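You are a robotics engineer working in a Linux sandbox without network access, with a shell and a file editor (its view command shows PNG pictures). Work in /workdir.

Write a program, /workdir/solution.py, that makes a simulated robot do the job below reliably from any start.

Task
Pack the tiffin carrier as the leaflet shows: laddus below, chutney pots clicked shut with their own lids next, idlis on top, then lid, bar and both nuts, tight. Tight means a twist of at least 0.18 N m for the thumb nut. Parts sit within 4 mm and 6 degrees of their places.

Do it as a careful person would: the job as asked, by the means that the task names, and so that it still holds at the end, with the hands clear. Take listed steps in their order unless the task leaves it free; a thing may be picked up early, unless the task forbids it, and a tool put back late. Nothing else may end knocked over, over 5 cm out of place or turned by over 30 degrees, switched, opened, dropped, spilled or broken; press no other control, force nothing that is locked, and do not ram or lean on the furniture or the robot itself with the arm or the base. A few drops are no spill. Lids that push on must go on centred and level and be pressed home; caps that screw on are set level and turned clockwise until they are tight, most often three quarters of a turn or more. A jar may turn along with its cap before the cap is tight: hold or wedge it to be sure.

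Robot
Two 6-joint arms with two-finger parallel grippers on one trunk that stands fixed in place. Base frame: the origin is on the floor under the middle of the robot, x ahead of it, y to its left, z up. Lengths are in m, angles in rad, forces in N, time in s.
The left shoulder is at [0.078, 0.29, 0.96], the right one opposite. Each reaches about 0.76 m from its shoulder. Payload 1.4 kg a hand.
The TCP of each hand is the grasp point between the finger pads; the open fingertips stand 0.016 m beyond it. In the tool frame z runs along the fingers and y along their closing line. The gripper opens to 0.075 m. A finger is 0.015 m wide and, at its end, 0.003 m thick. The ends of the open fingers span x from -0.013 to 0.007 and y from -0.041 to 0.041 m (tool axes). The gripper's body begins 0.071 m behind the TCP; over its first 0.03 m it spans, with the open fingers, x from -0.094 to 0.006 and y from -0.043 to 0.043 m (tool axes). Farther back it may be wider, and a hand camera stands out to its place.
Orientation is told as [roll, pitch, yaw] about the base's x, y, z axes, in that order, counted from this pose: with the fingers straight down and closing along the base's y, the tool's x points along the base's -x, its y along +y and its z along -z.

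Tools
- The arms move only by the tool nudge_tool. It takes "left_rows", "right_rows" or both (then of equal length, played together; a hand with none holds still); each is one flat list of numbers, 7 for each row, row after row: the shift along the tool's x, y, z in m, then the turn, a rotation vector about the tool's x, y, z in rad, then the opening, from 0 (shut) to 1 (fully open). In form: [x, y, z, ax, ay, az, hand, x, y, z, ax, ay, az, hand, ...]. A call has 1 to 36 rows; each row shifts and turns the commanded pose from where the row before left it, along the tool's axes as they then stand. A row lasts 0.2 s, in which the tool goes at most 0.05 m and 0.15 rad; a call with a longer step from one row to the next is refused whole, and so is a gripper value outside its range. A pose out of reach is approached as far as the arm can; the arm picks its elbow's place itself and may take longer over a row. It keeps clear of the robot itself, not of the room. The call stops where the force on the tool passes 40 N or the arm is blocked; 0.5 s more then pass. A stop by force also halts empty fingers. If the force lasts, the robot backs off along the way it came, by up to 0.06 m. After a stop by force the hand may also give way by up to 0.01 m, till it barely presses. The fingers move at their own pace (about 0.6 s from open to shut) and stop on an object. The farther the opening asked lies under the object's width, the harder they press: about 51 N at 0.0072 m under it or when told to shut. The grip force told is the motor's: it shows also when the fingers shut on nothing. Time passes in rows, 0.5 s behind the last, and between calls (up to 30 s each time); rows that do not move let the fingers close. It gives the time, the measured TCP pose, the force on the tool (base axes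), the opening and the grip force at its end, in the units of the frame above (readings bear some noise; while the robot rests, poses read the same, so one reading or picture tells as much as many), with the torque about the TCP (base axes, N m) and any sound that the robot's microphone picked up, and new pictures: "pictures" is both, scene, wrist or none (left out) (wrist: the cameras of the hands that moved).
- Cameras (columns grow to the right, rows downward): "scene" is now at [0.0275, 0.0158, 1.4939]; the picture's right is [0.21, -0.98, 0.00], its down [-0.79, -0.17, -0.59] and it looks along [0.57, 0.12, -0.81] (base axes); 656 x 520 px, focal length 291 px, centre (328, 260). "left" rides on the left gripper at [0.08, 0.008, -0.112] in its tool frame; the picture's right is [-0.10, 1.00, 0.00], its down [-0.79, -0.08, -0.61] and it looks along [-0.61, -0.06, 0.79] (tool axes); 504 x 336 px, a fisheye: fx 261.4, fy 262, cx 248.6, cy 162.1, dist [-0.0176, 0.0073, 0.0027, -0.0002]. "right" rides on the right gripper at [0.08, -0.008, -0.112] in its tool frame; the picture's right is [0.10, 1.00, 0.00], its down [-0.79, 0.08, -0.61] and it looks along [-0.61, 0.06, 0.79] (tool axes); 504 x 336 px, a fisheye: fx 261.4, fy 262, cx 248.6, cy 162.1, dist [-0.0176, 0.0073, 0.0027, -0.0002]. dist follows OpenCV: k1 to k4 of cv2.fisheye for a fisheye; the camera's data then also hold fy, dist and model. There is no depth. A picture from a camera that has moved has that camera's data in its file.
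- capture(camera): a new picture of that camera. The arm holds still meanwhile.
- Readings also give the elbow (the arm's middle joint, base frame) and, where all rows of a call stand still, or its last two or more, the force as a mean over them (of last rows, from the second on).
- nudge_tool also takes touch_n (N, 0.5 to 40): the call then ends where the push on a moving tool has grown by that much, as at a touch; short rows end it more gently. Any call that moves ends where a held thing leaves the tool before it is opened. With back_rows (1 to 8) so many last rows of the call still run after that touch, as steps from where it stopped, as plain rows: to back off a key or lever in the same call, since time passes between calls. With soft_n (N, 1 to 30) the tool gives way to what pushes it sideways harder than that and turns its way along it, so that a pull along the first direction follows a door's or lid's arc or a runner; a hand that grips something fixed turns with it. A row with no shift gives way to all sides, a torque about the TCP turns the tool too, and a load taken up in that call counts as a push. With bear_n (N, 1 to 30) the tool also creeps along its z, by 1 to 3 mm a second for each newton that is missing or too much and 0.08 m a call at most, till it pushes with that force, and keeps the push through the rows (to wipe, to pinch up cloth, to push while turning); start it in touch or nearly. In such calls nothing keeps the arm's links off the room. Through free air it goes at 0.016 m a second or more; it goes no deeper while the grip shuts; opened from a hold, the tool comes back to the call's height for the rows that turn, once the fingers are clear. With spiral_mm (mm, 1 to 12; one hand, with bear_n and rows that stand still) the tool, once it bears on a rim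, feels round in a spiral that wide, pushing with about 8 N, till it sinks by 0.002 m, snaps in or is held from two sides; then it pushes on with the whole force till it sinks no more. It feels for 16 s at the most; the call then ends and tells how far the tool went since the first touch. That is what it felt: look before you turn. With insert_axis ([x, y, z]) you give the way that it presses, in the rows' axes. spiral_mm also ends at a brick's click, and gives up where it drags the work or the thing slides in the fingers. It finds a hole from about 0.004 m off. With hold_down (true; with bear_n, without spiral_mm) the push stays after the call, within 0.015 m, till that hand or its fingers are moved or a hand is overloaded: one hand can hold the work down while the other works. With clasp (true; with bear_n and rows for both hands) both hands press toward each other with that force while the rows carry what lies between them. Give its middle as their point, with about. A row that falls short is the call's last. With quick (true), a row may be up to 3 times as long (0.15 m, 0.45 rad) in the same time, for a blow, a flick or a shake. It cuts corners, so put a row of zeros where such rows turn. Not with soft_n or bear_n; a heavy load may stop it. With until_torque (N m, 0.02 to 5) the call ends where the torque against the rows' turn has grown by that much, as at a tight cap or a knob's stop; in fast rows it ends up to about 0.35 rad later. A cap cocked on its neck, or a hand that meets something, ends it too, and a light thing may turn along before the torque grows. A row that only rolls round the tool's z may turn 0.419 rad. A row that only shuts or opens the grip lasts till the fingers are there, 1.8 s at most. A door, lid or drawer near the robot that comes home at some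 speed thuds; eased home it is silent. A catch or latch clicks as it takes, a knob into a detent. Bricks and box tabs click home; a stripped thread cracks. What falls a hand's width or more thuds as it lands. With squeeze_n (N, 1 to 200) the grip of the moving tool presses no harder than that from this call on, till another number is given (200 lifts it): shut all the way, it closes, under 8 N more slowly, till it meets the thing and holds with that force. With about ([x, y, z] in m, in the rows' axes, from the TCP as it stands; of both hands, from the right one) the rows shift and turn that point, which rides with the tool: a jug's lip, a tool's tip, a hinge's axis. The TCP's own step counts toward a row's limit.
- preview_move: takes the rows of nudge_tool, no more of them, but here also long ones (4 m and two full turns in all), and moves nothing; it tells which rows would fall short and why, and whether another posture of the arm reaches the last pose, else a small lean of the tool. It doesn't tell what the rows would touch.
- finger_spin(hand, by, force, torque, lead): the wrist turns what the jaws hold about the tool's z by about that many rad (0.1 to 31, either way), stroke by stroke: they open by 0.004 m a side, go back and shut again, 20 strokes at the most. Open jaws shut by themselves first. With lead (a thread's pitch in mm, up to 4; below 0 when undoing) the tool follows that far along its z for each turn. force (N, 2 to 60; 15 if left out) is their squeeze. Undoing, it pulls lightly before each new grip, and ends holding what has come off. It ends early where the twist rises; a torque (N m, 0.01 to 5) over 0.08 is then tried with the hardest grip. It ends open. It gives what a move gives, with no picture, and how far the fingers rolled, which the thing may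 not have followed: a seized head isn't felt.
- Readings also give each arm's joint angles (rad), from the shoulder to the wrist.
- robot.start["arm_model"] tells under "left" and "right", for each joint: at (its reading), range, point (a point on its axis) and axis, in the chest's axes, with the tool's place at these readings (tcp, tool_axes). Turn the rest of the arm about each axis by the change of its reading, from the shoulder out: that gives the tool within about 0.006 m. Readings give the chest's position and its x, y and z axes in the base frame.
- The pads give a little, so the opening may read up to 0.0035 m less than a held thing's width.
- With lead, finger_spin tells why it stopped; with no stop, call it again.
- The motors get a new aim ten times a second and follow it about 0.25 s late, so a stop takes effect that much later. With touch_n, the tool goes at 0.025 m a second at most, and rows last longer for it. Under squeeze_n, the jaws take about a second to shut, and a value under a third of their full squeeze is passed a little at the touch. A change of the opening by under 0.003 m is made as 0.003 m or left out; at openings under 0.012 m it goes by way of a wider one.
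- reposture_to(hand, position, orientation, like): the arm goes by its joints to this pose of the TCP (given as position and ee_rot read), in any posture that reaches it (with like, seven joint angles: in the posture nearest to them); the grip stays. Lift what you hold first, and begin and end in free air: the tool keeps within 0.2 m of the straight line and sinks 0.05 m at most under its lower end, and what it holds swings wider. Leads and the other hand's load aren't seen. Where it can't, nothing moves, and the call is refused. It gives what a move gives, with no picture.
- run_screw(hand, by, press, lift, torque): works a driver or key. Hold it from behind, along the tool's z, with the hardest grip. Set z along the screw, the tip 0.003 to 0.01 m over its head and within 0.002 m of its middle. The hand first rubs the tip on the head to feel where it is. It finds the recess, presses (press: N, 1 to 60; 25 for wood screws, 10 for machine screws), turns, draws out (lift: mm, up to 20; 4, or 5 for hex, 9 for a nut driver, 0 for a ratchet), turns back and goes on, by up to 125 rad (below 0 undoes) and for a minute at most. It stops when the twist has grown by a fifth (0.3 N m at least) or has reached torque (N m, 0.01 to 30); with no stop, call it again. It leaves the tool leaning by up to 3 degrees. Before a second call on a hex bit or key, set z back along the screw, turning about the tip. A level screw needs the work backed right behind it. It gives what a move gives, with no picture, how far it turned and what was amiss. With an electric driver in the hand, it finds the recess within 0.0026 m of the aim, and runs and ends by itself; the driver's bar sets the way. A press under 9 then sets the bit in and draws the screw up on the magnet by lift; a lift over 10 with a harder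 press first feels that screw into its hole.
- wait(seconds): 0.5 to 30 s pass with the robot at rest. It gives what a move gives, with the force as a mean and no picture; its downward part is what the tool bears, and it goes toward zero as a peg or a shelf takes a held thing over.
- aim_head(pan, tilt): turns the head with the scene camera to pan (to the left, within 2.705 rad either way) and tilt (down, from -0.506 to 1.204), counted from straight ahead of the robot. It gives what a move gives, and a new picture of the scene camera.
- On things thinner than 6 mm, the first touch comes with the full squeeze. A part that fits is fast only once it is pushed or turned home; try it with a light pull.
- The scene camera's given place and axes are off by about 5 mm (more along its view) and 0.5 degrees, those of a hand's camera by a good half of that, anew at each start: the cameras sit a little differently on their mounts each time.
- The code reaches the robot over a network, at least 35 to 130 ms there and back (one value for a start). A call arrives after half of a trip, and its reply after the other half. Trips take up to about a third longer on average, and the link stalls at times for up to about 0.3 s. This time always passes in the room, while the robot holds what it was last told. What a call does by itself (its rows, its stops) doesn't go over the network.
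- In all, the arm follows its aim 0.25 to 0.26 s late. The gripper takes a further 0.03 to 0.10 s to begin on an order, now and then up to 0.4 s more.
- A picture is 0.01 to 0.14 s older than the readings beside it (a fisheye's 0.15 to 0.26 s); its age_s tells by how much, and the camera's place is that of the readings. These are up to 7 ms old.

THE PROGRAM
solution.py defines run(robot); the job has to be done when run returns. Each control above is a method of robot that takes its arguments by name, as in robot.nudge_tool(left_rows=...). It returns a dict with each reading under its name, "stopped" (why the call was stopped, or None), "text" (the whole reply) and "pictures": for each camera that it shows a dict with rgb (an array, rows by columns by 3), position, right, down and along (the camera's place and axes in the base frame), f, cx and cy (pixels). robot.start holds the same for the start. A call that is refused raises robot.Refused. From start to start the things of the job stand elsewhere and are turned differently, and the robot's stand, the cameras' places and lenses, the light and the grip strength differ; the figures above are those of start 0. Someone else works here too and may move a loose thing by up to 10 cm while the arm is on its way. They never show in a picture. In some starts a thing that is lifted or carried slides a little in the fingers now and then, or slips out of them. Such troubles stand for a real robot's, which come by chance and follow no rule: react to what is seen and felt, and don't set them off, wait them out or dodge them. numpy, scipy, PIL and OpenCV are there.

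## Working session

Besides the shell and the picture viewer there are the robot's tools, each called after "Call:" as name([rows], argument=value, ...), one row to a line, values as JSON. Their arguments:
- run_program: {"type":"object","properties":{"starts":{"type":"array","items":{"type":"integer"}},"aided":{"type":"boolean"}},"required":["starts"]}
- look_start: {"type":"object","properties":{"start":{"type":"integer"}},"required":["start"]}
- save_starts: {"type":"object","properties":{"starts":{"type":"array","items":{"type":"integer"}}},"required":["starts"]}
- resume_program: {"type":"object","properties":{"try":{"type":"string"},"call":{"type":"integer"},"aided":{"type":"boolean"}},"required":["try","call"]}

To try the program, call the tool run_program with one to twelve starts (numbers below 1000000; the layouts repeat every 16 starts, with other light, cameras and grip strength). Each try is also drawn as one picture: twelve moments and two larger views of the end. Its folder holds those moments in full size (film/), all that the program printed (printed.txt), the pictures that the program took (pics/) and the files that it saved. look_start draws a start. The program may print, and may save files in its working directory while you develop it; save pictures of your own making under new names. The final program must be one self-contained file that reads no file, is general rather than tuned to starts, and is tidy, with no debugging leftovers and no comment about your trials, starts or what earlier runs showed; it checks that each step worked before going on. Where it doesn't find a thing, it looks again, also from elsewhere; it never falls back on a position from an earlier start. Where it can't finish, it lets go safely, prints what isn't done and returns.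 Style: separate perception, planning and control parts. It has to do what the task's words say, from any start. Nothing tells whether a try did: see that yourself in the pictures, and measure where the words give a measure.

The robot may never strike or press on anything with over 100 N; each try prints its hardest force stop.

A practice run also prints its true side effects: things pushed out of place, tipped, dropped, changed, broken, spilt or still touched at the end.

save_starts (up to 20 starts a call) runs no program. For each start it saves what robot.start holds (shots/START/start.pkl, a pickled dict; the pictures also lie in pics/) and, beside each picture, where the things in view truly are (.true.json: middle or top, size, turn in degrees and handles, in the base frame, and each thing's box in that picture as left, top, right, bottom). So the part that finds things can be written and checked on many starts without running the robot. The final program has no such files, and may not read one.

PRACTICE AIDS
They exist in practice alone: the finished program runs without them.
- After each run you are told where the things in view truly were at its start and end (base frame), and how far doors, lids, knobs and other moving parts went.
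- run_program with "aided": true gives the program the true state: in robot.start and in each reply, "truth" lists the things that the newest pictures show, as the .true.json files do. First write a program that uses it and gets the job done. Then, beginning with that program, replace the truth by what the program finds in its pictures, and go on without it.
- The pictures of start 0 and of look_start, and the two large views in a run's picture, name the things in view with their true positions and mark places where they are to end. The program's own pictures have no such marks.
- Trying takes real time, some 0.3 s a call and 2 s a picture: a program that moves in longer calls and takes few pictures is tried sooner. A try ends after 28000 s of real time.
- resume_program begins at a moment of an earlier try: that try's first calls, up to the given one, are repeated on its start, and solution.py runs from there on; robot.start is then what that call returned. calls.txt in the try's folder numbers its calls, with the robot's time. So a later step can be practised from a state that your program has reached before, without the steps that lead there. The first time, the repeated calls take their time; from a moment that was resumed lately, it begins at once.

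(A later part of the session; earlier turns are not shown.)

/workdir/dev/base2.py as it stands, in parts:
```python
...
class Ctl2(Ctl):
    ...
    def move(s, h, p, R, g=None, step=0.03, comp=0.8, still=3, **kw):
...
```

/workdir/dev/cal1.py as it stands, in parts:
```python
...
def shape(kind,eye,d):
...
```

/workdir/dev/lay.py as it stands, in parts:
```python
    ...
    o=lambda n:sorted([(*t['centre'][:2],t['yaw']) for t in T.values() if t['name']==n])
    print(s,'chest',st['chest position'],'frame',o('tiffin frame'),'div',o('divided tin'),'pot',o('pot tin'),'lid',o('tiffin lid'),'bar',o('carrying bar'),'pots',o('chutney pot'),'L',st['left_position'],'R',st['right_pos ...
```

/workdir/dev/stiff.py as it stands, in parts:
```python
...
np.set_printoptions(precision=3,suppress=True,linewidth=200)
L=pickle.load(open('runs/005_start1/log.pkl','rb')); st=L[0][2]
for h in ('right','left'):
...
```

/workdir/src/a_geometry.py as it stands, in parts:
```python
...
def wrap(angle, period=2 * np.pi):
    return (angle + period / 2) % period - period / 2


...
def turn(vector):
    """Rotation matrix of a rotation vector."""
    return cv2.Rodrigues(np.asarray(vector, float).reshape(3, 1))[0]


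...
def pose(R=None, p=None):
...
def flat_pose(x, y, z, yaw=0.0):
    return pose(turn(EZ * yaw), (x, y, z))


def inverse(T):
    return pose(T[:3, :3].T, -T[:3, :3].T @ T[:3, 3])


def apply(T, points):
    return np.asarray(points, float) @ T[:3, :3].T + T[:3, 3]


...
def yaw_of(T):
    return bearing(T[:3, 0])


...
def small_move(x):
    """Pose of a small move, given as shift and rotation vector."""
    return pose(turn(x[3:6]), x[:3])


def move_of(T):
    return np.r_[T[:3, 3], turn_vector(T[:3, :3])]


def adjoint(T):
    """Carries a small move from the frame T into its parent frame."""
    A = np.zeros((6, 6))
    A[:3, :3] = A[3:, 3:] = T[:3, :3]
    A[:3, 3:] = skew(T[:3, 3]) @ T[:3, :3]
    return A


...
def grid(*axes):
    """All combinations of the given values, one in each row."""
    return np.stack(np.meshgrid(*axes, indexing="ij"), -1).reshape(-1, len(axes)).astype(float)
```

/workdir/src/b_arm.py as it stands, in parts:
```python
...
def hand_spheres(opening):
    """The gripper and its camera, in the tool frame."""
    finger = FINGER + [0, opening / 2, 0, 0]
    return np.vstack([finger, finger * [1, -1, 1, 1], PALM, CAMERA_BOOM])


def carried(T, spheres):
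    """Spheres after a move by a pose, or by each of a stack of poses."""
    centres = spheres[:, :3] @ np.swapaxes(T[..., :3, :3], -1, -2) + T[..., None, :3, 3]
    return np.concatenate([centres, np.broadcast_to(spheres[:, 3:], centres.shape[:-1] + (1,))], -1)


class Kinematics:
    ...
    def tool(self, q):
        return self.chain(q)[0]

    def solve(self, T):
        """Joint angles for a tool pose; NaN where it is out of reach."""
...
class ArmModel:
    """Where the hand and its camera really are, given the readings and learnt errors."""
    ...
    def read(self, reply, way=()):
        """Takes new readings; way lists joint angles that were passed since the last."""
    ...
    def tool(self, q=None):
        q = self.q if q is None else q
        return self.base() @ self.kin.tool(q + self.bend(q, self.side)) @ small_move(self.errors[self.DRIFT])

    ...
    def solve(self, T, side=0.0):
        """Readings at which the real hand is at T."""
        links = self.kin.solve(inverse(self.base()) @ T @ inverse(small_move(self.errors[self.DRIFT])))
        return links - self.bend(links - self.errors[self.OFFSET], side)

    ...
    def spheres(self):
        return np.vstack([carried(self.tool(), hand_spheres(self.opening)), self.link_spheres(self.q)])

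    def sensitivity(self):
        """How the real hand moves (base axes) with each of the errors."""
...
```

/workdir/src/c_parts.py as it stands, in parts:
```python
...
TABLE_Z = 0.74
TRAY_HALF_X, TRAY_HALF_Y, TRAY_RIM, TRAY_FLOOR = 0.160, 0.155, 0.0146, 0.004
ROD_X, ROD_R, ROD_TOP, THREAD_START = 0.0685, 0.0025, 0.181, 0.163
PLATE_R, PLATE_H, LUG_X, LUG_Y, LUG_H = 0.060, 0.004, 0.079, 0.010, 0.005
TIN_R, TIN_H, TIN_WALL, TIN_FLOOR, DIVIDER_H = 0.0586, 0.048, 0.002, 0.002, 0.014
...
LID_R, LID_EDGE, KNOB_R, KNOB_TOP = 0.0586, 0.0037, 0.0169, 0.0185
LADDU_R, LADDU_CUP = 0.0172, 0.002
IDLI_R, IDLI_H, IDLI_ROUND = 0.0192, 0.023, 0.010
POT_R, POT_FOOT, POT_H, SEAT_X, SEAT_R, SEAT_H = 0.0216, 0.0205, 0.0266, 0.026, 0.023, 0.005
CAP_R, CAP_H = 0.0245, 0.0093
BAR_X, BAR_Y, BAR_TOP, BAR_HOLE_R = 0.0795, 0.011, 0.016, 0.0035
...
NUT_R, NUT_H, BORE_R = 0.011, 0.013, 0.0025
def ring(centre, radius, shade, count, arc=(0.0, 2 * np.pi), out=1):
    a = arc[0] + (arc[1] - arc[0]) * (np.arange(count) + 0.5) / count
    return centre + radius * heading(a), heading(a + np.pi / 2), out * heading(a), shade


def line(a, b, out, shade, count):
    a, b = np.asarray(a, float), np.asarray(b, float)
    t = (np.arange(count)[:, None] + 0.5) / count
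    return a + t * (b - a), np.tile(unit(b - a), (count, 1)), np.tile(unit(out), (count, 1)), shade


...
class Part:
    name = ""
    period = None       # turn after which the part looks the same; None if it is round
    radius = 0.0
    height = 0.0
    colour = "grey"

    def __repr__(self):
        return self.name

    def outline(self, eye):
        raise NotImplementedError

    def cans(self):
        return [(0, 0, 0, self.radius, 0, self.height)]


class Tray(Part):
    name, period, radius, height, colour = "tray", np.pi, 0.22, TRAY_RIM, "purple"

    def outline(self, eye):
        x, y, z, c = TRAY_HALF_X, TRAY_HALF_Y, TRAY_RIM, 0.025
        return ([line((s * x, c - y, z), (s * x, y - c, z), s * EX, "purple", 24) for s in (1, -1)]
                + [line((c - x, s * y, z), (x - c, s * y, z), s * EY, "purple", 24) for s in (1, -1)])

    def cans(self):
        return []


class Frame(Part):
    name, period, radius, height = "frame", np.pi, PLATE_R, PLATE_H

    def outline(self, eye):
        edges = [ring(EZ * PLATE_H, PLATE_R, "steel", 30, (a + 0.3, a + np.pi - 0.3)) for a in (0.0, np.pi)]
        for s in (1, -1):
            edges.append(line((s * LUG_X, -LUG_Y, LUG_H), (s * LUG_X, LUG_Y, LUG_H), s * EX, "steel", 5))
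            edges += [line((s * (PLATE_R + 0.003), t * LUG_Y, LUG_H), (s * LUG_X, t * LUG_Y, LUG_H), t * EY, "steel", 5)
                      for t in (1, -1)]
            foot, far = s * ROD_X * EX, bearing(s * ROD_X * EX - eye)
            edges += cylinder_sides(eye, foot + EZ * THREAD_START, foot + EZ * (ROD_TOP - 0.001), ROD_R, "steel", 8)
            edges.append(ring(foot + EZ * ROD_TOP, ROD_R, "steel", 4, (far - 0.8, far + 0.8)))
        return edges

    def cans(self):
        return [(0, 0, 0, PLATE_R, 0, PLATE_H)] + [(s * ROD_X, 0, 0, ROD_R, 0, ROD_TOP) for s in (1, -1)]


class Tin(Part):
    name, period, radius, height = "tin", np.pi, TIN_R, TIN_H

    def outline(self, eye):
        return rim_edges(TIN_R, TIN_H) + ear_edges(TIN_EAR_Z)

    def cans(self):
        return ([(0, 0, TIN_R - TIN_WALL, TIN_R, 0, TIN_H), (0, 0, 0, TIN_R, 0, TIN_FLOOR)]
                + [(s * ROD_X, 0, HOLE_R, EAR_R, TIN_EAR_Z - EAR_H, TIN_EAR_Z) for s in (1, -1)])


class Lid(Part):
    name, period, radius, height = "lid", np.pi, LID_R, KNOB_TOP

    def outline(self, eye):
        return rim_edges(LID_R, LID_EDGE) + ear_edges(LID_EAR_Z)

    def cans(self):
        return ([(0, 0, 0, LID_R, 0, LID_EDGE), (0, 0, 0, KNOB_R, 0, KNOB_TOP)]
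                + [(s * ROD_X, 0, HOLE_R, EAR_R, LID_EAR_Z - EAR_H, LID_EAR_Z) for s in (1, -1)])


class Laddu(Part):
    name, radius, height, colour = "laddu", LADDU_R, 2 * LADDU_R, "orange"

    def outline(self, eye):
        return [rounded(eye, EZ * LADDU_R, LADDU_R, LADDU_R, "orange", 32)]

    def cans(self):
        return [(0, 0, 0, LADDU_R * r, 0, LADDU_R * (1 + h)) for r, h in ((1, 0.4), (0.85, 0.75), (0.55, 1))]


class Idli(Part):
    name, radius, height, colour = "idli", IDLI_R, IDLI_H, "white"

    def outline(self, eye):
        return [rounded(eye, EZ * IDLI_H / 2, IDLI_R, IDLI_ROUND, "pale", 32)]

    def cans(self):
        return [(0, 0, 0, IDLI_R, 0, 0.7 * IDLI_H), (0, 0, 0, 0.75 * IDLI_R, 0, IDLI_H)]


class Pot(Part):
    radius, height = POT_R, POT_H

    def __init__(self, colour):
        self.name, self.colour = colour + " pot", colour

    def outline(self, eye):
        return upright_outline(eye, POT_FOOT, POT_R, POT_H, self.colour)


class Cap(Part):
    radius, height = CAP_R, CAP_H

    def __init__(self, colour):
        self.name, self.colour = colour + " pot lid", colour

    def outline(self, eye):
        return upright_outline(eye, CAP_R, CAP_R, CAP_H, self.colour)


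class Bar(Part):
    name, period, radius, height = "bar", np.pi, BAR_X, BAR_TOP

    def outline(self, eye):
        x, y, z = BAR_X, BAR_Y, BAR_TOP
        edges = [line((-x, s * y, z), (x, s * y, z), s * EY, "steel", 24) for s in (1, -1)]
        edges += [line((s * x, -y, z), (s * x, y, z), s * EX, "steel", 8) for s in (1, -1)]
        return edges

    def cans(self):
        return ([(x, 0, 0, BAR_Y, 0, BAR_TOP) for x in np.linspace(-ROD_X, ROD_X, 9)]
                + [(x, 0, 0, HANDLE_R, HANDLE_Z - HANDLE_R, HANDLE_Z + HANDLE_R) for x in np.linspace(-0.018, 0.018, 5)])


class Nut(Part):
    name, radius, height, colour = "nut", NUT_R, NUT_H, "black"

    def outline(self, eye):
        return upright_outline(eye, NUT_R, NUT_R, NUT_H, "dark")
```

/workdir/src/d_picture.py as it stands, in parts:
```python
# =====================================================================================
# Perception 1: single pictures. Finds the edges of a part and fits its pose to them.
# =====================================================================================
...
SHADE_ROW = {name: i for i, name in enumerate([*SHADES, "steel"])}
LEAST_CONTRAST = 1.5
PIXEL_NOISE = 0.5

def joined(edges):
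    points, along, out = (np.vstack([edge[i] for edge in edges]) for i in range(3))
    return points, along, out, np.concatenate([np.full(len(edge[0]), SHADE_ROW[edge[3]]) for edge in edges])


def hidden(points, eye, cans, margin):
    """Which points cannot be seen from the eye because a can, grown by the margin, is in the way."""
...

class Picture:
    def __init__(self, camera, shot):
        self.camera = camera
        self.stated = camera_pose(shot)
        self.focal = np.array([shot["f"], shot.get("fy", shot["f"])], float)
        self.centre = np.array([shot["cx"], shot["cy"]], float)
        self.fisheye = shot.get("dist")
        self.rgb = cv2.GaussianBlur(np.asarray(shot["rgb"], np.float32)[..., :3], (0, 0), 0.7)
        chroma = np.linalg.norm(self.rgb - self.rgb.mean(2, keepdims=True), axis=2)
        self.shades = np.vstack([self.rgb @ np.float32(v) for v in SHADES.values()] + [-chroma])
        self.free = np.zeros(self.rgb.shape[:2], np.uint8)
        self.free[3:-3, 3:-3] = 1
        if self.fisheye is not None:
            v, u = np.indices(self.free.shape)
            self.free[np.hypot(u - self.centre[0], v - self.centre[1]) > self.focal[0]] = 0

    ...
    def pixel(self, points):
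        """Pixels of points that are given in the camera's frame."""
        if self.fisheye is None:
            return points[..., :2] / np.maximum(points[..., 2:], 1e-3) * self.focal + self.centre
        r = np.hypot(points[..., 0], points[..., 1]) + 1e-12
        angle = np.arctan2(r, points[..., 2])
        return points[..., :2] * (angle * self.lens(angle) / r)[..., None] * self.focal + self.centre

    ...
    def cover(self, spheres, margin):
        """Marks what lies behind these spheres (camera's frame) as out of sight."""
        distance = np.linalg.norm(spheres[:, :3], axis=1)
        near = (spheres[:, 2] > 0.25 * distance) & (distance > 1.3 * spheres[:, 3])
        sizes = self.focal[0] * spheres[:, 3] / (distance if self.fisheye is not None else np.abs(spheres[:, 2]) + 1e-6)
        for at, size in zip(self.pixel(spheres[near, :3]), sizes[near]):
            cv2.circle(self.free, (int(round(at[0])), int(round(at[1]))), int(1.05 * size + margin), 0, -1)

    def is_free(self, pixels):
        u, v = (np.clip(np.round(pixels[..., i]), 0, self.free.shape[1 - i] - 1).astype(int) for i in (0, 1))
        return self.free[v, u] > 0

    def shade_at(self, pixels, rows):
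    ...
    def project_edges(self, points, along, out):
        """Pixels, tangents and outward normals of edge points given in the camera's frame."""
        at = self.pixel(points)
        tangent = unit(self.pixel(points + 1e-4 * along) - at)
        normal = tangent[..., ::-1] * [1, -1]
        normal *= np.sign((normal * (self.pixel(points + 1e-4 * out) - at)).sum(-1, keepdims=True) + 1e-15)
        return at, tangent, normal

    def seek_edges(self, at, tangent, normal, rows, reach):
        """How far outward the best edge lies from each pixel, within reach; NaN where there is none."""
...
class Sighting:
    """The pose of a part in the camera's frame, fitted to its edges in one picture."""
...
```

```bash
cd /workdir && python3 - <<'EOF'
s=open('src/c_parts.py').read()
s=s.replace('''    radius = 0.0
    height = 0.0
    colour = "grey"
''','''    radius = 0.0
    height = 0.0
    face = 0.0          # height at which it shows as a patch of its colour
    colour = "grey"
''')
s=s.replace('name, period, radius, height, colour = "tray", np.pi, 0.22, TRAY_RIM, "purple"','name, period, radius, height, colour = "tray", np.pi, TRAY_HALF_X, TRAY_RIM, "purple"')
s=s.replace('name, period, radius, height = "frame", np.pi, PLATE_R, PLATE_H','name, period, radius, height, face = "frame", np.pi, PLATE_R, PLATE_H, PLATE_H')
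s=s.replace('''        return [(0, 0, 0, PLATE_R, 0, PLATE_H)] + [(s * ROD_X, 0, 0, ROD_R, 0, ROD_TOP) for s in (1, -1)]''','''        return ([(0, 0, 0, PLATE_R, 0, PLATE_H)]
                + [(s * ROD_X, 0, 0, r, 0, z) for s in (1, -1) for r, z in ((LUG_Y, LUG_H), (ROD_R, ROD_TOP))])''')
s=s.replace('name, period, radius, height = "tin", np.pi, TIN_R, TIN_H','name, period, radius, height, face = "tin", np.pi, TIN_R, TIN_H, TIN_H')
s=s.replace('name, period, radius, height = "lid", np.pi, LID_R, KNOB_TOP','name, period, radius, height, face = "lid", np.pi, LID_R, KNOB_TOP, LID_EDGE')
s=s.replace('name, radius, height, colour = "laddu", LADDU_R, 2 * LADDU_R, "orange"','name, radius, height, face, colour = "laddu", LADDU_R, 2 * LADDU_R, LADDU_R, "orange"')
s=s.replace('name, radius, height, colour = "idli", IDLI_R, IDLI_H, "white"','name, radius, height, face, colour = "idli", IDLI_R, IDLI_H, IDLI_H / 2, "white"')
s=s.replace('radius, height = POT_R, POT_H','radius, height, face = POT_R, POT_H, POT_H / 2')
s=s.replace('radius, height = CAP_R, CAP_H','radius, height, face = CAP_R, CAP_H, CAP_H / 2')
s=s.replace('name, period, radius, height = "bar", np.pi, BAR_X, BAR_TOP','name, period, radius, height, face = "bar", np.pi, BAR_Y, BAR_TOP, BAR_TOP')
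s=s.replace('name, radius, height, colour = "nut", NUT_R, NUT_H, "black"','name, radius, height, face, colour = "nut", NUT_R, NUT_H, NUT_H / 2, "black"')
open('src/c_parts.py','w').write(s)
s=open('src/d_picture.py').read()
s=s.replace('''LEAST_CONTRAST = 1.5
''','''TRAY_RGB = np.array([105.0, 92.0, 141.0])
HUES = {"purple": (0.13, 0.40), "wood": (0.33, -0.25), "orange": (0.56, -0.85), "red": (0.95, 0.0),
        "green": (-0.45, -0.5), "grey": (0.0, 0.0)}     # log of red and of blue over green
LEAST_CONTRAST = 2.0
''')
s=s.replace('''class Picture:
    def __init__(self, camera, shot):
''','''def colour_gains(shot):
    """Gains that give the trays their usual colour, and the number of pixels they rest on."""
    rgb = cv2.GaussianBlur(np.asarray(shot["rgb"], np.float32)[..., :3], (0, 0), 1.5)
    r, g, b = np.moveaxis(np.log(rgb + 6), 2, 0)
    purple = (r + b - 2 * g > 0.3) & (b > r) & (g > 3.5)
    if purple.sum() < 500:
        return np.ones(3), 0
    return TRAY_RGB / np.median(rgb[purple], 0), int(purple.sum())


class Picture:
    def __init__(self, camera, shot, gains):
''')
s=s.replace('''[..., :3], (0, 0), 0.7)
''','''[..., :3], (0, 0), 0.7) * np.float32(gains)
''')
s=s.replace('''    def is_free(self, pixels):
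        u, v = (np.clip(np.round(pixels[..., i]), 0, self.free.shape[1 - i] - 1).astype(int) for i in (0, 1))
        return self.free[v, u] > 0
''','''    def index(self, pixels):
        return tuple(np.clip(np.round(pixels[..., i]), 0, self.free.shape[1 - i] - 1).astype(int) for i in (1, 0))

    def is_free(self, pixels):
        return self.free[self.index(pixels)] > 0

    def has_colour(self, pixels, colour):
        rgb = self.rgb[self.index(pixels)]
        level, logs = rgb.mean(-1), np.log(rgb + 6)
        hue = logs[..., [0, 2]] - logs[..., 1:2]
        nearest = np.array(list(HUES))[np.linalg.norm(hue[..., None, :] - list(HUES.values()), axis=-1).argmin(-1)]
        if colour == "white":
            return (nearest == "grey") & (level > 115)
        if colour == "black":
            return ((nearest == "grey") | (nearest == "purple")) & (level < 60)
        return nearest == colour

    def line_strength(self, points, across):
        """How clearly a thin line runs through these points (camera's frame)."""
        at = [self.pixel(points + k * across) for k in (-0.003, -0.0007, 0.0007, 0.003)]
        levels = np.log(np.array([self.rgb[self.index(a)].mean(-1) + 10 for a in at]))
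        return np.abs(np.diff(levels, axis=0)).sum(0) - np.abs(levels[0] - levels[3]), self.is_free(at[1])
''')
open('src/d_picture.py','w').write(s)
EOF
cat > src/e_world.py <<'EOF'
# =====================================================================================
# Perception 2: the world. One Kalman filter holds the errors of both arms, of the scene
# camera and of every thing's pose, so each picture calibrates the robot as well.
# =====================================================================================

HANDS = ("left", "right")
CELL = 0.002
GOOD_SHARE = 0.5


def on_level(shift, yaw):
    """Spread of a pose that may change only by sliding on a level top."""
    return np.array([shift, shift, 0.0, 0.0, 0.0, yaw])


def all_round(shift, angle):
    return np.array([shift] * 3 + [angle] * 3)


class Thing:
    def __init__(self, part, T, slot):
        self.part = part
        self.pose = T           # in the holder's tool frame while it is held, else in the base frame
        self.slot = slot
        self.holder = None
        self.packed = False     # moves along with the frame
        self.covered = False    # no longer worth looking for
        self.lost = False
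        self.sight = "unseen"   # in the last picture: "seen", "missed" or "unseen"
        self.share = 0.0

    def __repr__(self):
        return self.part.name


class World:
    def __init__(self, start):
        self.arms = {hand: ArmModel(start, hand) for hand in HANDS}
        self.slots = {"left": slice(0, 36), "right": slice(36, 72), "scene": slice(72, 78)}
        self.doubt = np.diag(np.r_[ArmModel.SPREAD, ArmModel.SPREAD, 0.005, 0.005, 0.008, [0.01] * 3] ** 2)
        self.scene_error = np.zeros(6)
        self.last_q = {hand: arm.q for hand, arm in self.arms.items()}
        self.gains = {camera: (np.ones(3), 0) for camera in self.slots}
        self.things = []

    # ---- state ----

    def add(self, part, T, spread):
        n = len(self.doubt)
        self.things.append(Thing(part, T, slice(n, n + 6)))
        self.doubt = np.pad(self.doubt, (0, 6))
        self.doubt[n:, n:] = np.diag(spread ** 2)
        return self.things[-1]

    def all(self, kind):
        return [thing for thing in self.things if isinstance(thing.part, kind)]

    def where(self, thing):
        return self.arms[thing.holder].tool() @ thing.pose if thing.holder else thing.pose

    def camera(self, picture):
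        if picture.camera == "scene":
            return picture.stated @ small_move(self.scene_error)
        return self.arms[picture.camera].camera()

    def cans(self, without=(), kinds=Part):
        """Bulk of the things, in the base frame."""
        rows = [np.zeros((0, 6))]
        for thing in self.all(kinds):
            cans = np.array(thing.part.cans(), float).reshape(-1, 6)
            if thing not in without and not thing.lost:
                feet = apply(self.where(thing), cans[:, [0, 1, 4]])
                rows.append(np.c_[feet[:, :2], cans[:, 2:4], feet[:, 2], feet[:, 2] + cans[:, 5] - cans[:, 4]])
        return np.vstack(rows)

    def ground(self, point):
        """Height of the tray or table under a point."""
        for tray in self.all(Tray):
            x, y, _ = np.abs(apply(inverse(tray.pose), point))
            if x < TRAY_HALF_X and y < TRAY_HALF_Y:
                return TABLE_Z + TRAY_FLOOR
        return TABLE_Z

    def hand_motion(self, hand):
        J = np.zeros((6, len(self.doubt)))
        if hand:
            J[:, self.slots[hand]] = self.arms[hand].sensitivity()
        return J

    def camera_motion(self, picture):
        J = self.hand_motion(picture.camera if picture.camera in HANDS else None)
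        last = self.slots[picture.camera].stop
        J[:, last - 6:last] = adjoint(self.camera(picture))
        return J

    def relative_motion(self, thing, motion):
        """How a thing moves (in its own frame) with the state, against something that has this motion."""
        J = adjoint(inverse(self.where(thing))) @ (self.hand_motion(thing.holder) - motion)
        J[:, thing.slot] += np.eye(6)
        return J

    def correct(self, x):
        for hand, arm in self.arms.items():
            arm.errors = arm.errors + x[self.slots[hand]]
        self.scene_error = self.scene_error + x[self.slots["scene"]]
        for thing in self.things:
            thing.pose = thing.pose @ small_move(x[thing.slot])

    def loosen(self, things, spread, about_pose=None):
        """These things may have moved together by so much, in the axes of a pose (else of the first)."""
        about_pose = self.where(things[0]) if about_pose is None else about_pose
        G = np.zeros((len(self.doubt), 6))
        for thing in things:
            G[thing.slot] = adjoint(inverse(self.where(thing)) @ about_pose) * spread
        self.doubt += G @ G.T

    def group(self, thing):
        return [thing] + [other for other in self.things if thing.packed and other.packed and other is not thing]

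    def hand_over(self, thing, holder):
        """Lets a thing ride with a hand, or with the table if the holder is None."""
        T, J = self.where(thing), self.relative_motion(thing, self.hand_motion(holder))
        self.doubt[thing.slot] = J @ self.doubt
        self.doubt[:, thing.slot] = self.doubt @ J.T
        thing.holder = holder
        thing.pose = inverse(self.arms[holder].tool()) @ T if holder else T

    def put(self, thing, T, spread):
        """Sets a thing's pose (base frame) afresh."""
        thing.pose, thing.holder, thing.lost = T, None, False
        self.doubt[thing.slot] = 0
        self.doubt[:, thing.slot] = 0
        self.doubt[thing.slot, thing.slot] = np.diag(spread ** 2)

    def let_drift(self):
        """What the arm models do not explain changes as the arms move."""
        for hand, arm in self.arms.items():
            keep = 0.98 * np.exp(-np.linalg.norm((arm.q - self.last_q[hand]) * [3, 3, 3, 2, 2, 1]))
            index = np.arange(len(self.doubt))[self.slots[hand]][ArmModel.DRIFT]
            arm.errors[ArmModel.DRIFT] *= keep
            self.doubt[index] *= keep
            self.doubt[:, index] *= keep
            self.doubt[index, index] += (1 - keep ** 2) * ArmModel.DRIFT_SPREAD ** 2
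            self.last_q[hand] = arm.q

    # ---- pictures ----

    def develop(self, camera, shot):
        """Makes a picture of a shot: colours balanced, the robot masked out."""
        (old, weight), (new, count) = self.gains[camera], colour_gains(shot)
        if count:
            self.gains[camera] = (old * weight + new * count) / (weight + count), weight + count
        picture = Picture(camera, shot, self.gains[camera][0])
        self.let_drift()
        to_camera = inverse(self.camera(picture))
        for hand, arm in self.arms.items():
            if hand == camera:
                picture.cover(carried(to_camera @ arm.tool(), hand_spheres(arm.opening)[:-len(CAMERA_BOOM)]), 4)
            else:
                picture.cover(carried(to_camera, arm.spheres()), 5)
        return picture

    def shown(self, picture, part, T, without):
        """Which points of a part's outline are in plain view at this pose."""
        camera = self.camera(picture)
        eye = apply(inverse(T), camera[:3, 3])
        points = joined(part.outline(eye))[0]
        seen = apply(inverse(camera) @ T, points)
        shown = (seen[:, 2] > 0.02) & (np.linalg.norm(seen, axis=1) < (1.5 if picture.camera == "scene" else 0.55))
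        if (shown & picture.is_free(picture.pixel(seen))).sum() < 8:
            return np.zeros(len(points), bool)
        if part.period:
            shown &= ~hidden(points, eye, np.array(part.cans()), -0.0007)
        return shown & ~hidden(apply(T, points) + 0.0015 * EZ, camera[:3, 3], self.cans(without), 0.001)

    def observe(self, picture, tries=1):
        """Fits every known thing in the picture, the surest first, and learns from each."""
        for thing in sorted(self.things, key=lambda t: (t.holder != picture.camera, -t.part.radius)):
            thing.sight = "unseen"
            if not (thing.covered or thing.lost):
                self.track(picture, thing, tries)

    def track(self, picture, thing, tries=1):
        shown = self.shown(picture, thing.part, self.where(thing), [thing])
        if not shown.any():
            return
        J = self.relative_motion(thing, self.camera_motion(picture))
        doubt = J @ self.doubt @ J.T + np.diag(on_level(0.001, 0.015 if thing.part.period else 0.0) ** 2)
        guess = inverse(self.camera(picture)) @ self.where(thing)
        best, dice = None, np.random.default_rng(0)
        for attempt in range(tries):
            off = dice.multivariate_normal(np.zeros(6), doubt, check_valid="ignore") * (attempt > 0)
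            sighting = Sighting(picture, thing.part, guess @ small_move(off), doubt, shown)
            if best is None or sighting.support > best.support:
                best = sighting
            if best.share > 0.7:
                break
        thing.share = best.share
        if best.expected < max(12, 0.2 * len(shown)):
            return
        if best.share >= GOOD_SHARE:
            thing.sight = "seen"
            self.fuse(picture, thing, best)
        elif best.share < 0.35:
            thing.sight = "missed"

    def fuse(self, picture, thing, sighting):
        def linearised():
            miss = move_of(inverse(self.where(thing)) @ self.camera(picture) @ sighting.pose)
            H = sighting.rows @ self.relative_motion(thing, self.camera_motion(picture))
            return sighting.rows @ miss + sighting.rest, H, H @ self.doubt @ H.T + np.eye(len(H))

        miss, H, S = linearised()
        if miss @ np.linalg.solve(S, miss) > 30:
            if thing.holder:
                self.loosen([thing], all_round(0.002, 0.04))
            elif thing.packed:
                self.loosen(self.group(thing), on_level(0.002, 0.02))
                self.loosen([thing], all_round(0.0005, 0.005))
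            else:
                self.loosen([thing], on_level(0.003, 0.03 if thing.part.period else 0.0))
            miss, H, S = linearised()
        noise = max(1.0, miss @ np.linalg.solve(S, miss) / 12)
        x = np.zeros(len(self.doubt))
        for _ in range(2):
            miss, H, S = linearised()
            gain = np.linalg.solve(S + (noise ** 2 - 1) * np.eye(len(H)), H @ self.doubt).T
            step = gain @ (miss + H @ x) - x
            self.correct(step)
            x += step
        self.doubt -= gain @ H @ self.doubt
        self.doubt = (self.doubt + self.doubt.T) / 2

    # ---- finding things afresh ----

    def top_view(self, picture, colour, centre, half):
        """Cells on a level through the centre: their places, which have the colour, which are in view."""
        ticks = np.arange(-half, half, CELL)
        places = (grid(ticks, ticks, [0.0]) + centre).reshape(len(ticks), len(ticks), 3)
        seen = apply(inverse(self.camera(picture)), places)
        at = picture.pixel(seen)
        free = picture.is_free(at) & (seen[..., 2] > 0.02)
        return places, np.float32(free & picture.has_colour(at, colour)), np.float32(free)

    def find_trays(self, picture):
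        """Poses of the trays that show in the picture."""
        places, purple, _ = self.top_view(picture, "purple", np.array([0.55, 0.0, TABLE_Z + TRAY_RIM]), 0.85)
        purple = cv2.morphologyEx(np.uint8(purple), cv2.MORPH_OPEN, np.ones((3, 3), np.uint8))
        labels, count = ndimage.label(ndimage.binary_closing(purple, iterations=3))
        poses = []
        for label in range(1, count + 1):
            points = np.float32(places[labels == label][:, :2])
            if len(points) * CELL ** 2 > 0.025:
                (x, y), size, angle = cv2.minAreaRect(points)
                if 0.27 < min(size) and max(size) < 0.38:
                    poses.append(flat_pose(x, y, TABLE_Z, wrap(np.radians(angle), np.pi / 2)))
        return poses

    def patches(self, picture, part, centre, half):
        """Places and turns at which a patch of the part's colour has about its shape, the best first."""
        places, coloured, free = self.top_view(picture, part.colour, centre + EZ * part.face, half + 0.09)
        cans = np.array(part.cans(), float)
        size = int((np.abs(cans[:, 0]) + cans[:, 3]).max() / CELL) + 6
        cells = grid(*[np.arange(-size, size + 1) * CELL] * 2, [0.0])
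        yaws = np.arange(0, part.period, np.pi / 18) if part.period else [0.0]
        scores = []
        for yaw in yaws:
            local = cells @ turn(EZ * yaw)
            outside = (np.linalg.norm(local[:, None, :2] - cans[:, :2], axis=2) - cans[:, 3]).min(1)
            score = 0.0
            for sign, kernel in ((1, (outside < 0) & (outside > -0.025)), (-1, (outside > 0.003) & (outside < 0.011))):
                kernel = np.float32(kernel.reshape(2 * size + 1, -1)) / kernel.sum()
                score += sign * cv2.filter2D(coloured, -1, kernel) / np.maximum(cv2.filter2D(free, -1, kernel), 0.6)
            scores.append(score)
        best = np.max(scores, 0)
        near = np.abs(places - centre)[..., :2].max(-1) < half
        peaks = np.argwhere(near & (best > 0.22) & (best >= ndimage.maximum_filter(best, 11)))
        peaks = sorted(map(tuple, peaks), key=lambda cell: -best[cell])[:10]
        return [(places[cell], yaws[np.argmax([score[cell] for score in scores])]) for cell in peaks]

    def find(self, picture, part, centre, half, level=None):
        """Poses at which a part that is not yet known shows near a place, the clearest first."""
        level_at = self.ground if level is None else lambda point: level
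        found = []
        for place, yaw in self.patches(picture, part, np.r_[centre[:2], level_at(centre)], half):
            T = flat_pose(*place[:2], level_at(place), yaw)
            if any(self.overlaps(part, T, other.part, other.pose) for other in self.things
                   if not (other.lost or other.holder)):
                continue
            camera, shown = self.camera(picture), self.shown(picture, part, T, [])
            if shown.sum() < 0.4 * len(shown):
                continue
            doubt = np.diag(np.array([0.004, 0.004, 0.001, 0.004, 0.004, 0.1 if part.period else 0.0]) ** 2)
            sighting = Sighting(picture, part, inverse(camera) @ T, doubt, shown)
            if sighting.share > 0.6 and sighting.expected > 0.4 * len(shown):
                T = camera @ sighting.pose
                found.append((sighting.support, flat_pose(*T[:2, 3], level_at(place), yaw_of(T))))
        return [T for _, T in sorted(found, key=lambda pair: -pair[0])]

    @staticmethod
    def overlaps(part, T, other, other_T):
        if isinstance(other, Tray) or not -other.height + 0.005 < other_T[2, 3] - T[2, 3] < part.height - 0.005:
            return False
        return any(np.linalg.norm((apply(other_T, [x, y, 0]) - T[:3, 3])[:2]) < 0.8 * (r + part.radius)
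                   for x, y, _, r, _, _ in other.cans() if not (other.height > part.height + 0.01 and r > 0.05
                                                                and T[2, 3] > other_T[2, 3] + 0.001))

    def seat_evidence(self, picture, tin):
        """Positive where a tin shows the two seats of the pots, negative where it shows dividers."""
        T = inverse(self.camera(picture)) @ self.where(tin)
        eye = inverse(T)[:3, 3]
        seats = [ring(np.array([s * SEAT_X, 0, SEAT_H]), SEAT_R, "steel", 40) for s in (1, -1)]
        walls = [line(-0.05 * a + EZ * DIVIDER_H, 0.05 * a + EZ * DIVIDER_H, b, "steel", 40) for a, b in ((EX, EY), (EY, EX))]
        means = []
        for points, _, out, _ in (joined(seats), joined(walls)):
            strength, free = picture.line_strength(apply(T, points), out @ T[:3, :3].T)
            free &= ~hidden(points, eye, np.array(tin.part.cans()), 0.001)
            if free.sum() < 20:
                return 0.0
            means.append(np.median(strength[free]))
        return float(means[0] - means[1])


EOF
cat > dev/lib.py <<'EOF'
import glob, pickle, sys, time
_src=''.join(open(f).read() for f in sorted(glob.glob('/workdir/src/[a-z]_*.py')))
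open('/tmp/_all.py','w').write(_src)
exec(compile(_src,'/tmp/_all.py','exec'))
np.set_printoptions(precision=2,suppress=True,linewidth=220)
def overlay(w,pic,sc=2,things=None,rot=True):
    im=cv2.resize((255*(np.clip(pic.rgb[...,::-1],0,255)/255.)**.75).astype(np.uint8),None,fx=sc,fy=sc,interpolation=cv2.INTER_CUBIC)
    e=cv2.resize(pic.free,None,fx=sc,fy=sc,interpolation=cv2.INTER_NEAREST); im[cv2.morphologyEx(e,cv2.MORPH_GRADIENT,np.ones((2,2),np.uint8))>0]=(255,200,0)
    for t in things or w.things:
        if t.lost or t.covered: continue
        T=w.where(t); sh=w.shown(pic,t.part,T,[t])
        if not sh.any(): continue
        T=inverse(w.camera(pic))@T; X,D,O,rows=(a[sh] for a in joined(t.part.outline(inverse(T)[:3,3])))
        at,ta,n=pic.project_edges(apply(T,X),D@T[:3,:3].T,O@T[:3,:3].T); off=pic.seek_edges(at,ta,n,rows,2.0)
        for a,o,f in zip(at,off,pic.is_free(at)):
            if f: cv2.circle(im,tuple(np.round(((a+.5)*sc-.5)*16).astype(int)),int(8+2*sc),(0,255,0) if abs(o)<.8 else (0,0,255),-1,cv2.LINE_AA,shift=4)
    return cv2.rotate(im,cv2.ROTATE_180) if rot and pic.camera!='scene' else im
def tile(a,cols,out='/workdir/dev/v.png'):
    h=max(i.shape[0] for i in a); w=max(i.shape[1] for i in a); a=[np.pad(i,((0,h-i.shape[0]),(0,w-i.shape[1]),(0,0))) for i in a]
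    while len(a)%cols: a.append(a[0]*0)
    cv2.imwrite(out,np.vstack([np.hstack(a[i:i+cols]) for i in range(0,len(a),cols)]))
EOF
cat > dev/t1.py <<'EOF'
exec(open('/workdir/dev/lib.py').read())
L=pickle.load(open('runs/005_start1/log.pkl','rb')); w=World(L[0][2]); ims=[]; n={'left':0,'right':0}
WANT={'right':[(Laddu(),4),(Idli(),4),(Cap('red'),1),(Cap('green'),1),(Pot('red'),1),(Pot('green'),1),(Bar(),1),(Nut(),2)],'left':[(Tin(),3),(Lid(),1)]}
ev={}; SN=[]
for i,(name,kw,r,qc) in enumerate(L[:168]):
    if 'left_position' in r:
        for a in w.arms.values(): a.read(r)
    if i==0: continue
    for cam,shot in r.get('pictures',{}).items():
        t0=time.time(); p=w.develop(cam,shot)
        if cam=='scene':
            for T in w.find_trays(p): w.add(Tray(),T,on_level(.01,.04))
            w.observe(p,3); trays=dict(zip(('right','left'),sorted(w.all(Tray),key=lambda t:t.pose[1,3])))
            for T in w.find(p,Frame(),(trays['left'].pose[:3,3]+trays['right'].pose[:3,3])/2,0.25)[:1]: f=w.add(Frame(),T,on_level(.005,.1)); w.track(p,f)
            ims.append(overlay(w,p,1.5))
        else:
            w.observe(p,8 if n[cam]<3 else 1); n[cam]+=1
            if n[cam]>=2:
                for part,k in WANT[cam]:
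                    have=len([t for t in w.things if t.part.name==part.name])
                    if have<k:
                        for T in w.find(p,part,trays[cam].pose[:3,3],0.2)[:k-have]:
                            s=on_level(.004,.08 if part.period else 0); s[2]=.002*(part.name=='laddu'); w.track(p,w.add(part,T,s))
            for t in w.all(Tin):
                if t.sight=='seen': ev.setdefault(id(t),[]).append(w.seat_evidence(p,t))
            if n[cam] in (1,3,14): ims.append(overlay(w,p,1.5))
            SN.append((p,w.camera(p)))
        print(i,cam,'%.2fs'%(time.time()-t0),' '.join('%s%s%.0f'%(t.part.name[:3],{'seen':':','missed':'!','unseen':'?'}[t.sight],t.share*100) for t in w.things if t.sight!='unseen'))
for t in w.things: print(t,t.pose[:3,3]*1e3,np.degrees(yaw_of(t.pose)).round(1),np.array(ev.get(id(t),[0]))[:10])
for a in w.arms.values(): print((a.errors*1e3).reshape(6,6))
tile(ims[:1]+ims[2:],2)
EOF
python3 dev/t1.py
```

```text
5 scene 1.45s tra:100 tra:100 fra:71
11 right 0.05s tra:95
17 right 1.09s tra:98 lad:100 lad:100 lad:100 idl:97 idl:100 red:62 gre:65 red:100 gre:92 bar:66 nut:95 nut:100
23 right 0.32s tra:100 fra:86 lad:97 lad:97 idl:72 idl:69 red:57 gre:72 gre:100 bar:86 idl:75
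29 right 0.23s tra:100 fra:67 idl:72 idl:75 red:65 gre:78 red:100 gre:92 bar:81 nut!25 nut:68 idl:69 idl:66
33 right 0.15s tra:98 fra:78 lad:100 lad:94 idl:75 idl:100 red:82 gre:92 gre:100 bar:59 idl:75
39 right 0.15s tra:96 fra:84 lad:100 lad:97 idl:58 idl:88 red:68 gre:100 gre:100 bar:59 idl:67
41 right 0.17s tra:96 fra:89 lad:93 lad:94 idl:72 idl:75 red:55 gre:62 red:94 gre:100 bar:61 idl:75 idl:75
43 right 0.30s tra:100 fra:58 lad:100 idl:72 idl:81 red:55 gre:52 red:100 gre:98 bar:78 nut:84 nut:100 idl:69 idl:81
45 right 0.27s tra:100 fra:90 lad:100 lad:91 idl:91 idl:75 red:50 gre:95 red:100 gre:92 bar:65 nut!31 nut:86 idl:68
47 right 0.22s tra:98 fra:87 lad:100 idl:72 idl:78 red:60 gre:82 gre:100 bar:74 idl:72
49 right 0.17s tra:100 fra:88 lad:94 idl:84 idl:89 red:60 gre:50 red:100 gre:95 bar:70 nut:53 nut:95 idl:72
51 right 0.19s tra:100 fra:67 lad:100 idl:94 idl:94 red:55 gre:55 red:100 gre:100 bar:80 nut:59 nut:100 idl:68
53 right 0.15s tra:100 fra:92 lad:100 lad:91 idl:72 idl:69 red:55 gre:100 bar:73 idl:69
55 right 0.19s tra:100 fra:92 lad:100 lad:91 idl:72 idl:72 red:55 gre:52 gre:100 bar:73 idl:67
57 right 0.18s tra:100 lad:100 lad:100 idl:84 idl:74 red:62 gre:88 red:100 gre:95 bar:72 nut!32 nut:77 idl:70
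59 right 0.18s tra:100 lad:100 lad:100 idl:84 idl:71 red:55 gre:75 red:100 gre:98 bar:79 nut:64 nut:82 idl:88
61 right 0.19s tra:100 fra:79 lad:100 lad:78 idl:72 idl:75 red:52 gre:72 red:89 gre:98 bar:71 nut:67 nut:67 idl:75
63 right 0.18s tra:100 fra:69 lad:100 idl:69 idl:78 red:62 gre:78 red:100 gre:98 bar:91 nut:64 nut:82
65 right 0.19s tra:98 fra:77 idl:72 idl:78 red:78 gre:100 red:90 gre:100 bar:64 nut:86 nut:86 idl:72 idl:100
67 right 0.17s tra:98 lad:100 lad:100 idl:94 idl:87 gre:57 red:100 gre:100 bar:80 nut:82 nut:86
69 right 0.19s tra:100 fra:70 lad:100 lad:91 idl:72 idl:75 red:55 gre:55 red:100 gre:100 bar:75 nut:82 nut:82 idl:66
71 right 0.31s tra:100 lad:100 lad:100 idl:97 idl:84 red:65 gre:70 red:98 gre:85 nut:86 nut:91 idl:92
73 right 0.28s tra:100 fra:86 lad:100 lad:97 idl:72 idl:86 red:70 gre:78 gre:100 bar:85 idl:62
75 right 0.29s tra:100 fra:70 idl:81 idl:93 red:57 gre:65 red:100 gre:97 bar:88 nut:95 nut:95 idl:69 idl:100
77 right 0.30s tra:100 fra:65 lad:100 idl:69 idl:69 red:78 gre:82 red:100 gre:100 bar:85 nut!14 nut!32 idl:88 idl:59
79 right 0.31s tra:100 fra:83 lad:94 lad:79 idl:69 idl:75 red:57 gre:100 gre:100 bar:63 idl:72 idl:100
82 right 0.30s tra:100 fra:71 lad:100 idl:91 idl:100 red:72 gre:78 red:100 gre:96 bar:73 nut:95 nut:95 idl:69 idl:100
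84 right 0.30s tra:98 fra:74 idl:88 idl:97 gre:88 red:98 gre:100 bar:71 nut:95 nut:95 idl:72 idl:100
91 left 0.15s tra:76 fra:85
97 left 1.46s tra:60 fra:66 tin:94 tin:94
103 left 0.88s tra:85 tin:87 tin:95 tin:96 lid:72
109 left 0.10s tra:100 tin:76 tin:92 tin:70 lid:68
115 left 0.13s tra:100 fra:90 gre:100 tin:94 tin:86 tin:96 lid:82
121 left 0.09s tra:100 tin:73 tin:84 tin:92 lid:63
123 left 0.10s tra:100 tin:74 tin:98 tin:88 lid:87
125 left 0.10s tra:100 tin:92 tin:100 tin:94 lid:86
127 left 0.11s tra:95 tin:92 tin:95 tin:97 lid:62
129 left 0.12s tra:100 fra:83 tin:91 tin:86 tin:95 lid:83
131 left 0.11s tra:96 tin:70 tin:100 tin:93 lid:81
133 left 0.12s tra:100 fra:89 tin:88 tin:88 tin:99 lid:87
135 left 0.12s tra:100 fra:82 tin:72 tin:86 tin:76 lid:81
137 left 0.15s tra:90 tin:96 tin:76 tin:84 lid:88
139 left 0.12s tra:97 fra:87 tin:89 tin:88 tin:87 lid:82
141 left 0.11s tra:100 tin:76 tin:94 tin:83 lid:86
143 left 0.10s tra:100 tin:95 tin:88 tin:96 lid:86
145 left 0.12s tra:97 fra:77 tin:80 tin:86 tin:95 lid:82
147 left 0.10s tra:100 tin:79 tin:100 tin:99 lid:69
149 left 0.13s tra:100 fra:86 tin:93 tin:90 tin:93 lid:91
151 left 0.12s tra:97 fra:85 tin:88 tin:77 tin:63 lid:51
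153 left 0.11s tra:98 tin:93 tin:97 tin:89 lid:80
155 left 0.12s tra:97 fra:50 tin:98 tin:83 tin:87 lid:83
157 left 0.10s tra:87 tin:86 tin:98 tin:97 lid:87
159 left 0.11s tra:96 fra:60 tin:96 tin:80 tin:90 lid:83
161 left 0.11s tra:100 fra:84 tin:97 tin:81 tin:90 lid:84
164 left 0.10s tra:73 tin:96 tin:95 tin:95 lid:78
166 left 0.11s tra:98 tin:97 tin:95 tin:86 lid:86
tray [ 376.77 -172.92  740.  ] 1.3 [0]
tray [399.34 464.13 740.  ] 6.6 [0]
frame [372.94  83.63 740.  ] 171.4 [0]
laddu [ 267.89 -211.45  745.33] -0.0 [0]
laddu [ 269.85 -284.56  743.17] -0.0 [0]
laddu [ 269.39 -283.52  744.  ] 0.0 [0]
laddu [ 266.19 -139.38  745.05] -0.0 [0]
idli [ 337.98 -138.13  744.  ] 0.0 [0]
idli [ 340.71 -209.59  744.  ] 0.0 [0]
red pot lid [ 412.44 -135.92  744.  ] 0.0 [0]
green pot lid [ 414.   -207.86  744.  ] 0.0 [0]
red pot [ 415.68 -279.74  744.  ] 0.0 [0]
green pot [408.37 -64.22 744.  ] 0.0 [0]
bar [ 482.07 -121.73  744.  ] 92.2 [0]
nut [ 483.5  -286.98  744.  ] 0.0 [0]
nut [ 483.81 -287.04  744.  ] 0.0 [0]
idli [335.82 -66.1  744.  ] 0.0 [0]
idli [ 342.48 -281.46  744.  ] -0.0 [0]
tin [465.54 543.72 744.  ] 146.6 [-0.01  0.06 -0.    0.07  0.    0.    0.06 -0.01  0.05  0.  ]
tin [331.8 384.3 744. ] 136.6 [ 0.    0.    0.   -0.17 -0.07 -0.03  0.   -0.23 -0.08  0.  ]
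tin [482.22 401.42 744.  ] 138.4 [-0.25  0.   -0.05  0.01  0.   -0.08 -0.11 -0.13 -0.2  -0.05]
lid [315.17 526.41 744.  ] 144.9 [0]
[[ -1.88   4.07   1.57 -23.    -4.45  49.25]
 [-18.53   7.9   -0.82  -1.4  -23.97  -3.06]
 [  0.     0.81   0.24  10.16   8.87   0.  ]
 [  3.12   0.11  -0.32   1.17   1.9    1.35]
 [  1.19   0.01   0.61   0.29   0.86  -1.35]
 [ -1.21   1.49  -0.95   1.49   0.88   0.77]]
[[  2.09   1.62   4.41 -61.44 -21.02  -9.08]
 [-22.78  -0.78  -0.9   -4.95 -17.83  -3.94]
 [  0.     0.71  -0.18   6.    13.55   0.  ]
 [  1.19  -0.48  -0.25  -0.1    0.52   0.36]
 [  0.     0.03   0.     0.03   0.05  -0.12]
 [  0.19   6.02   1.51   2.51   2.31   1.56]]
```

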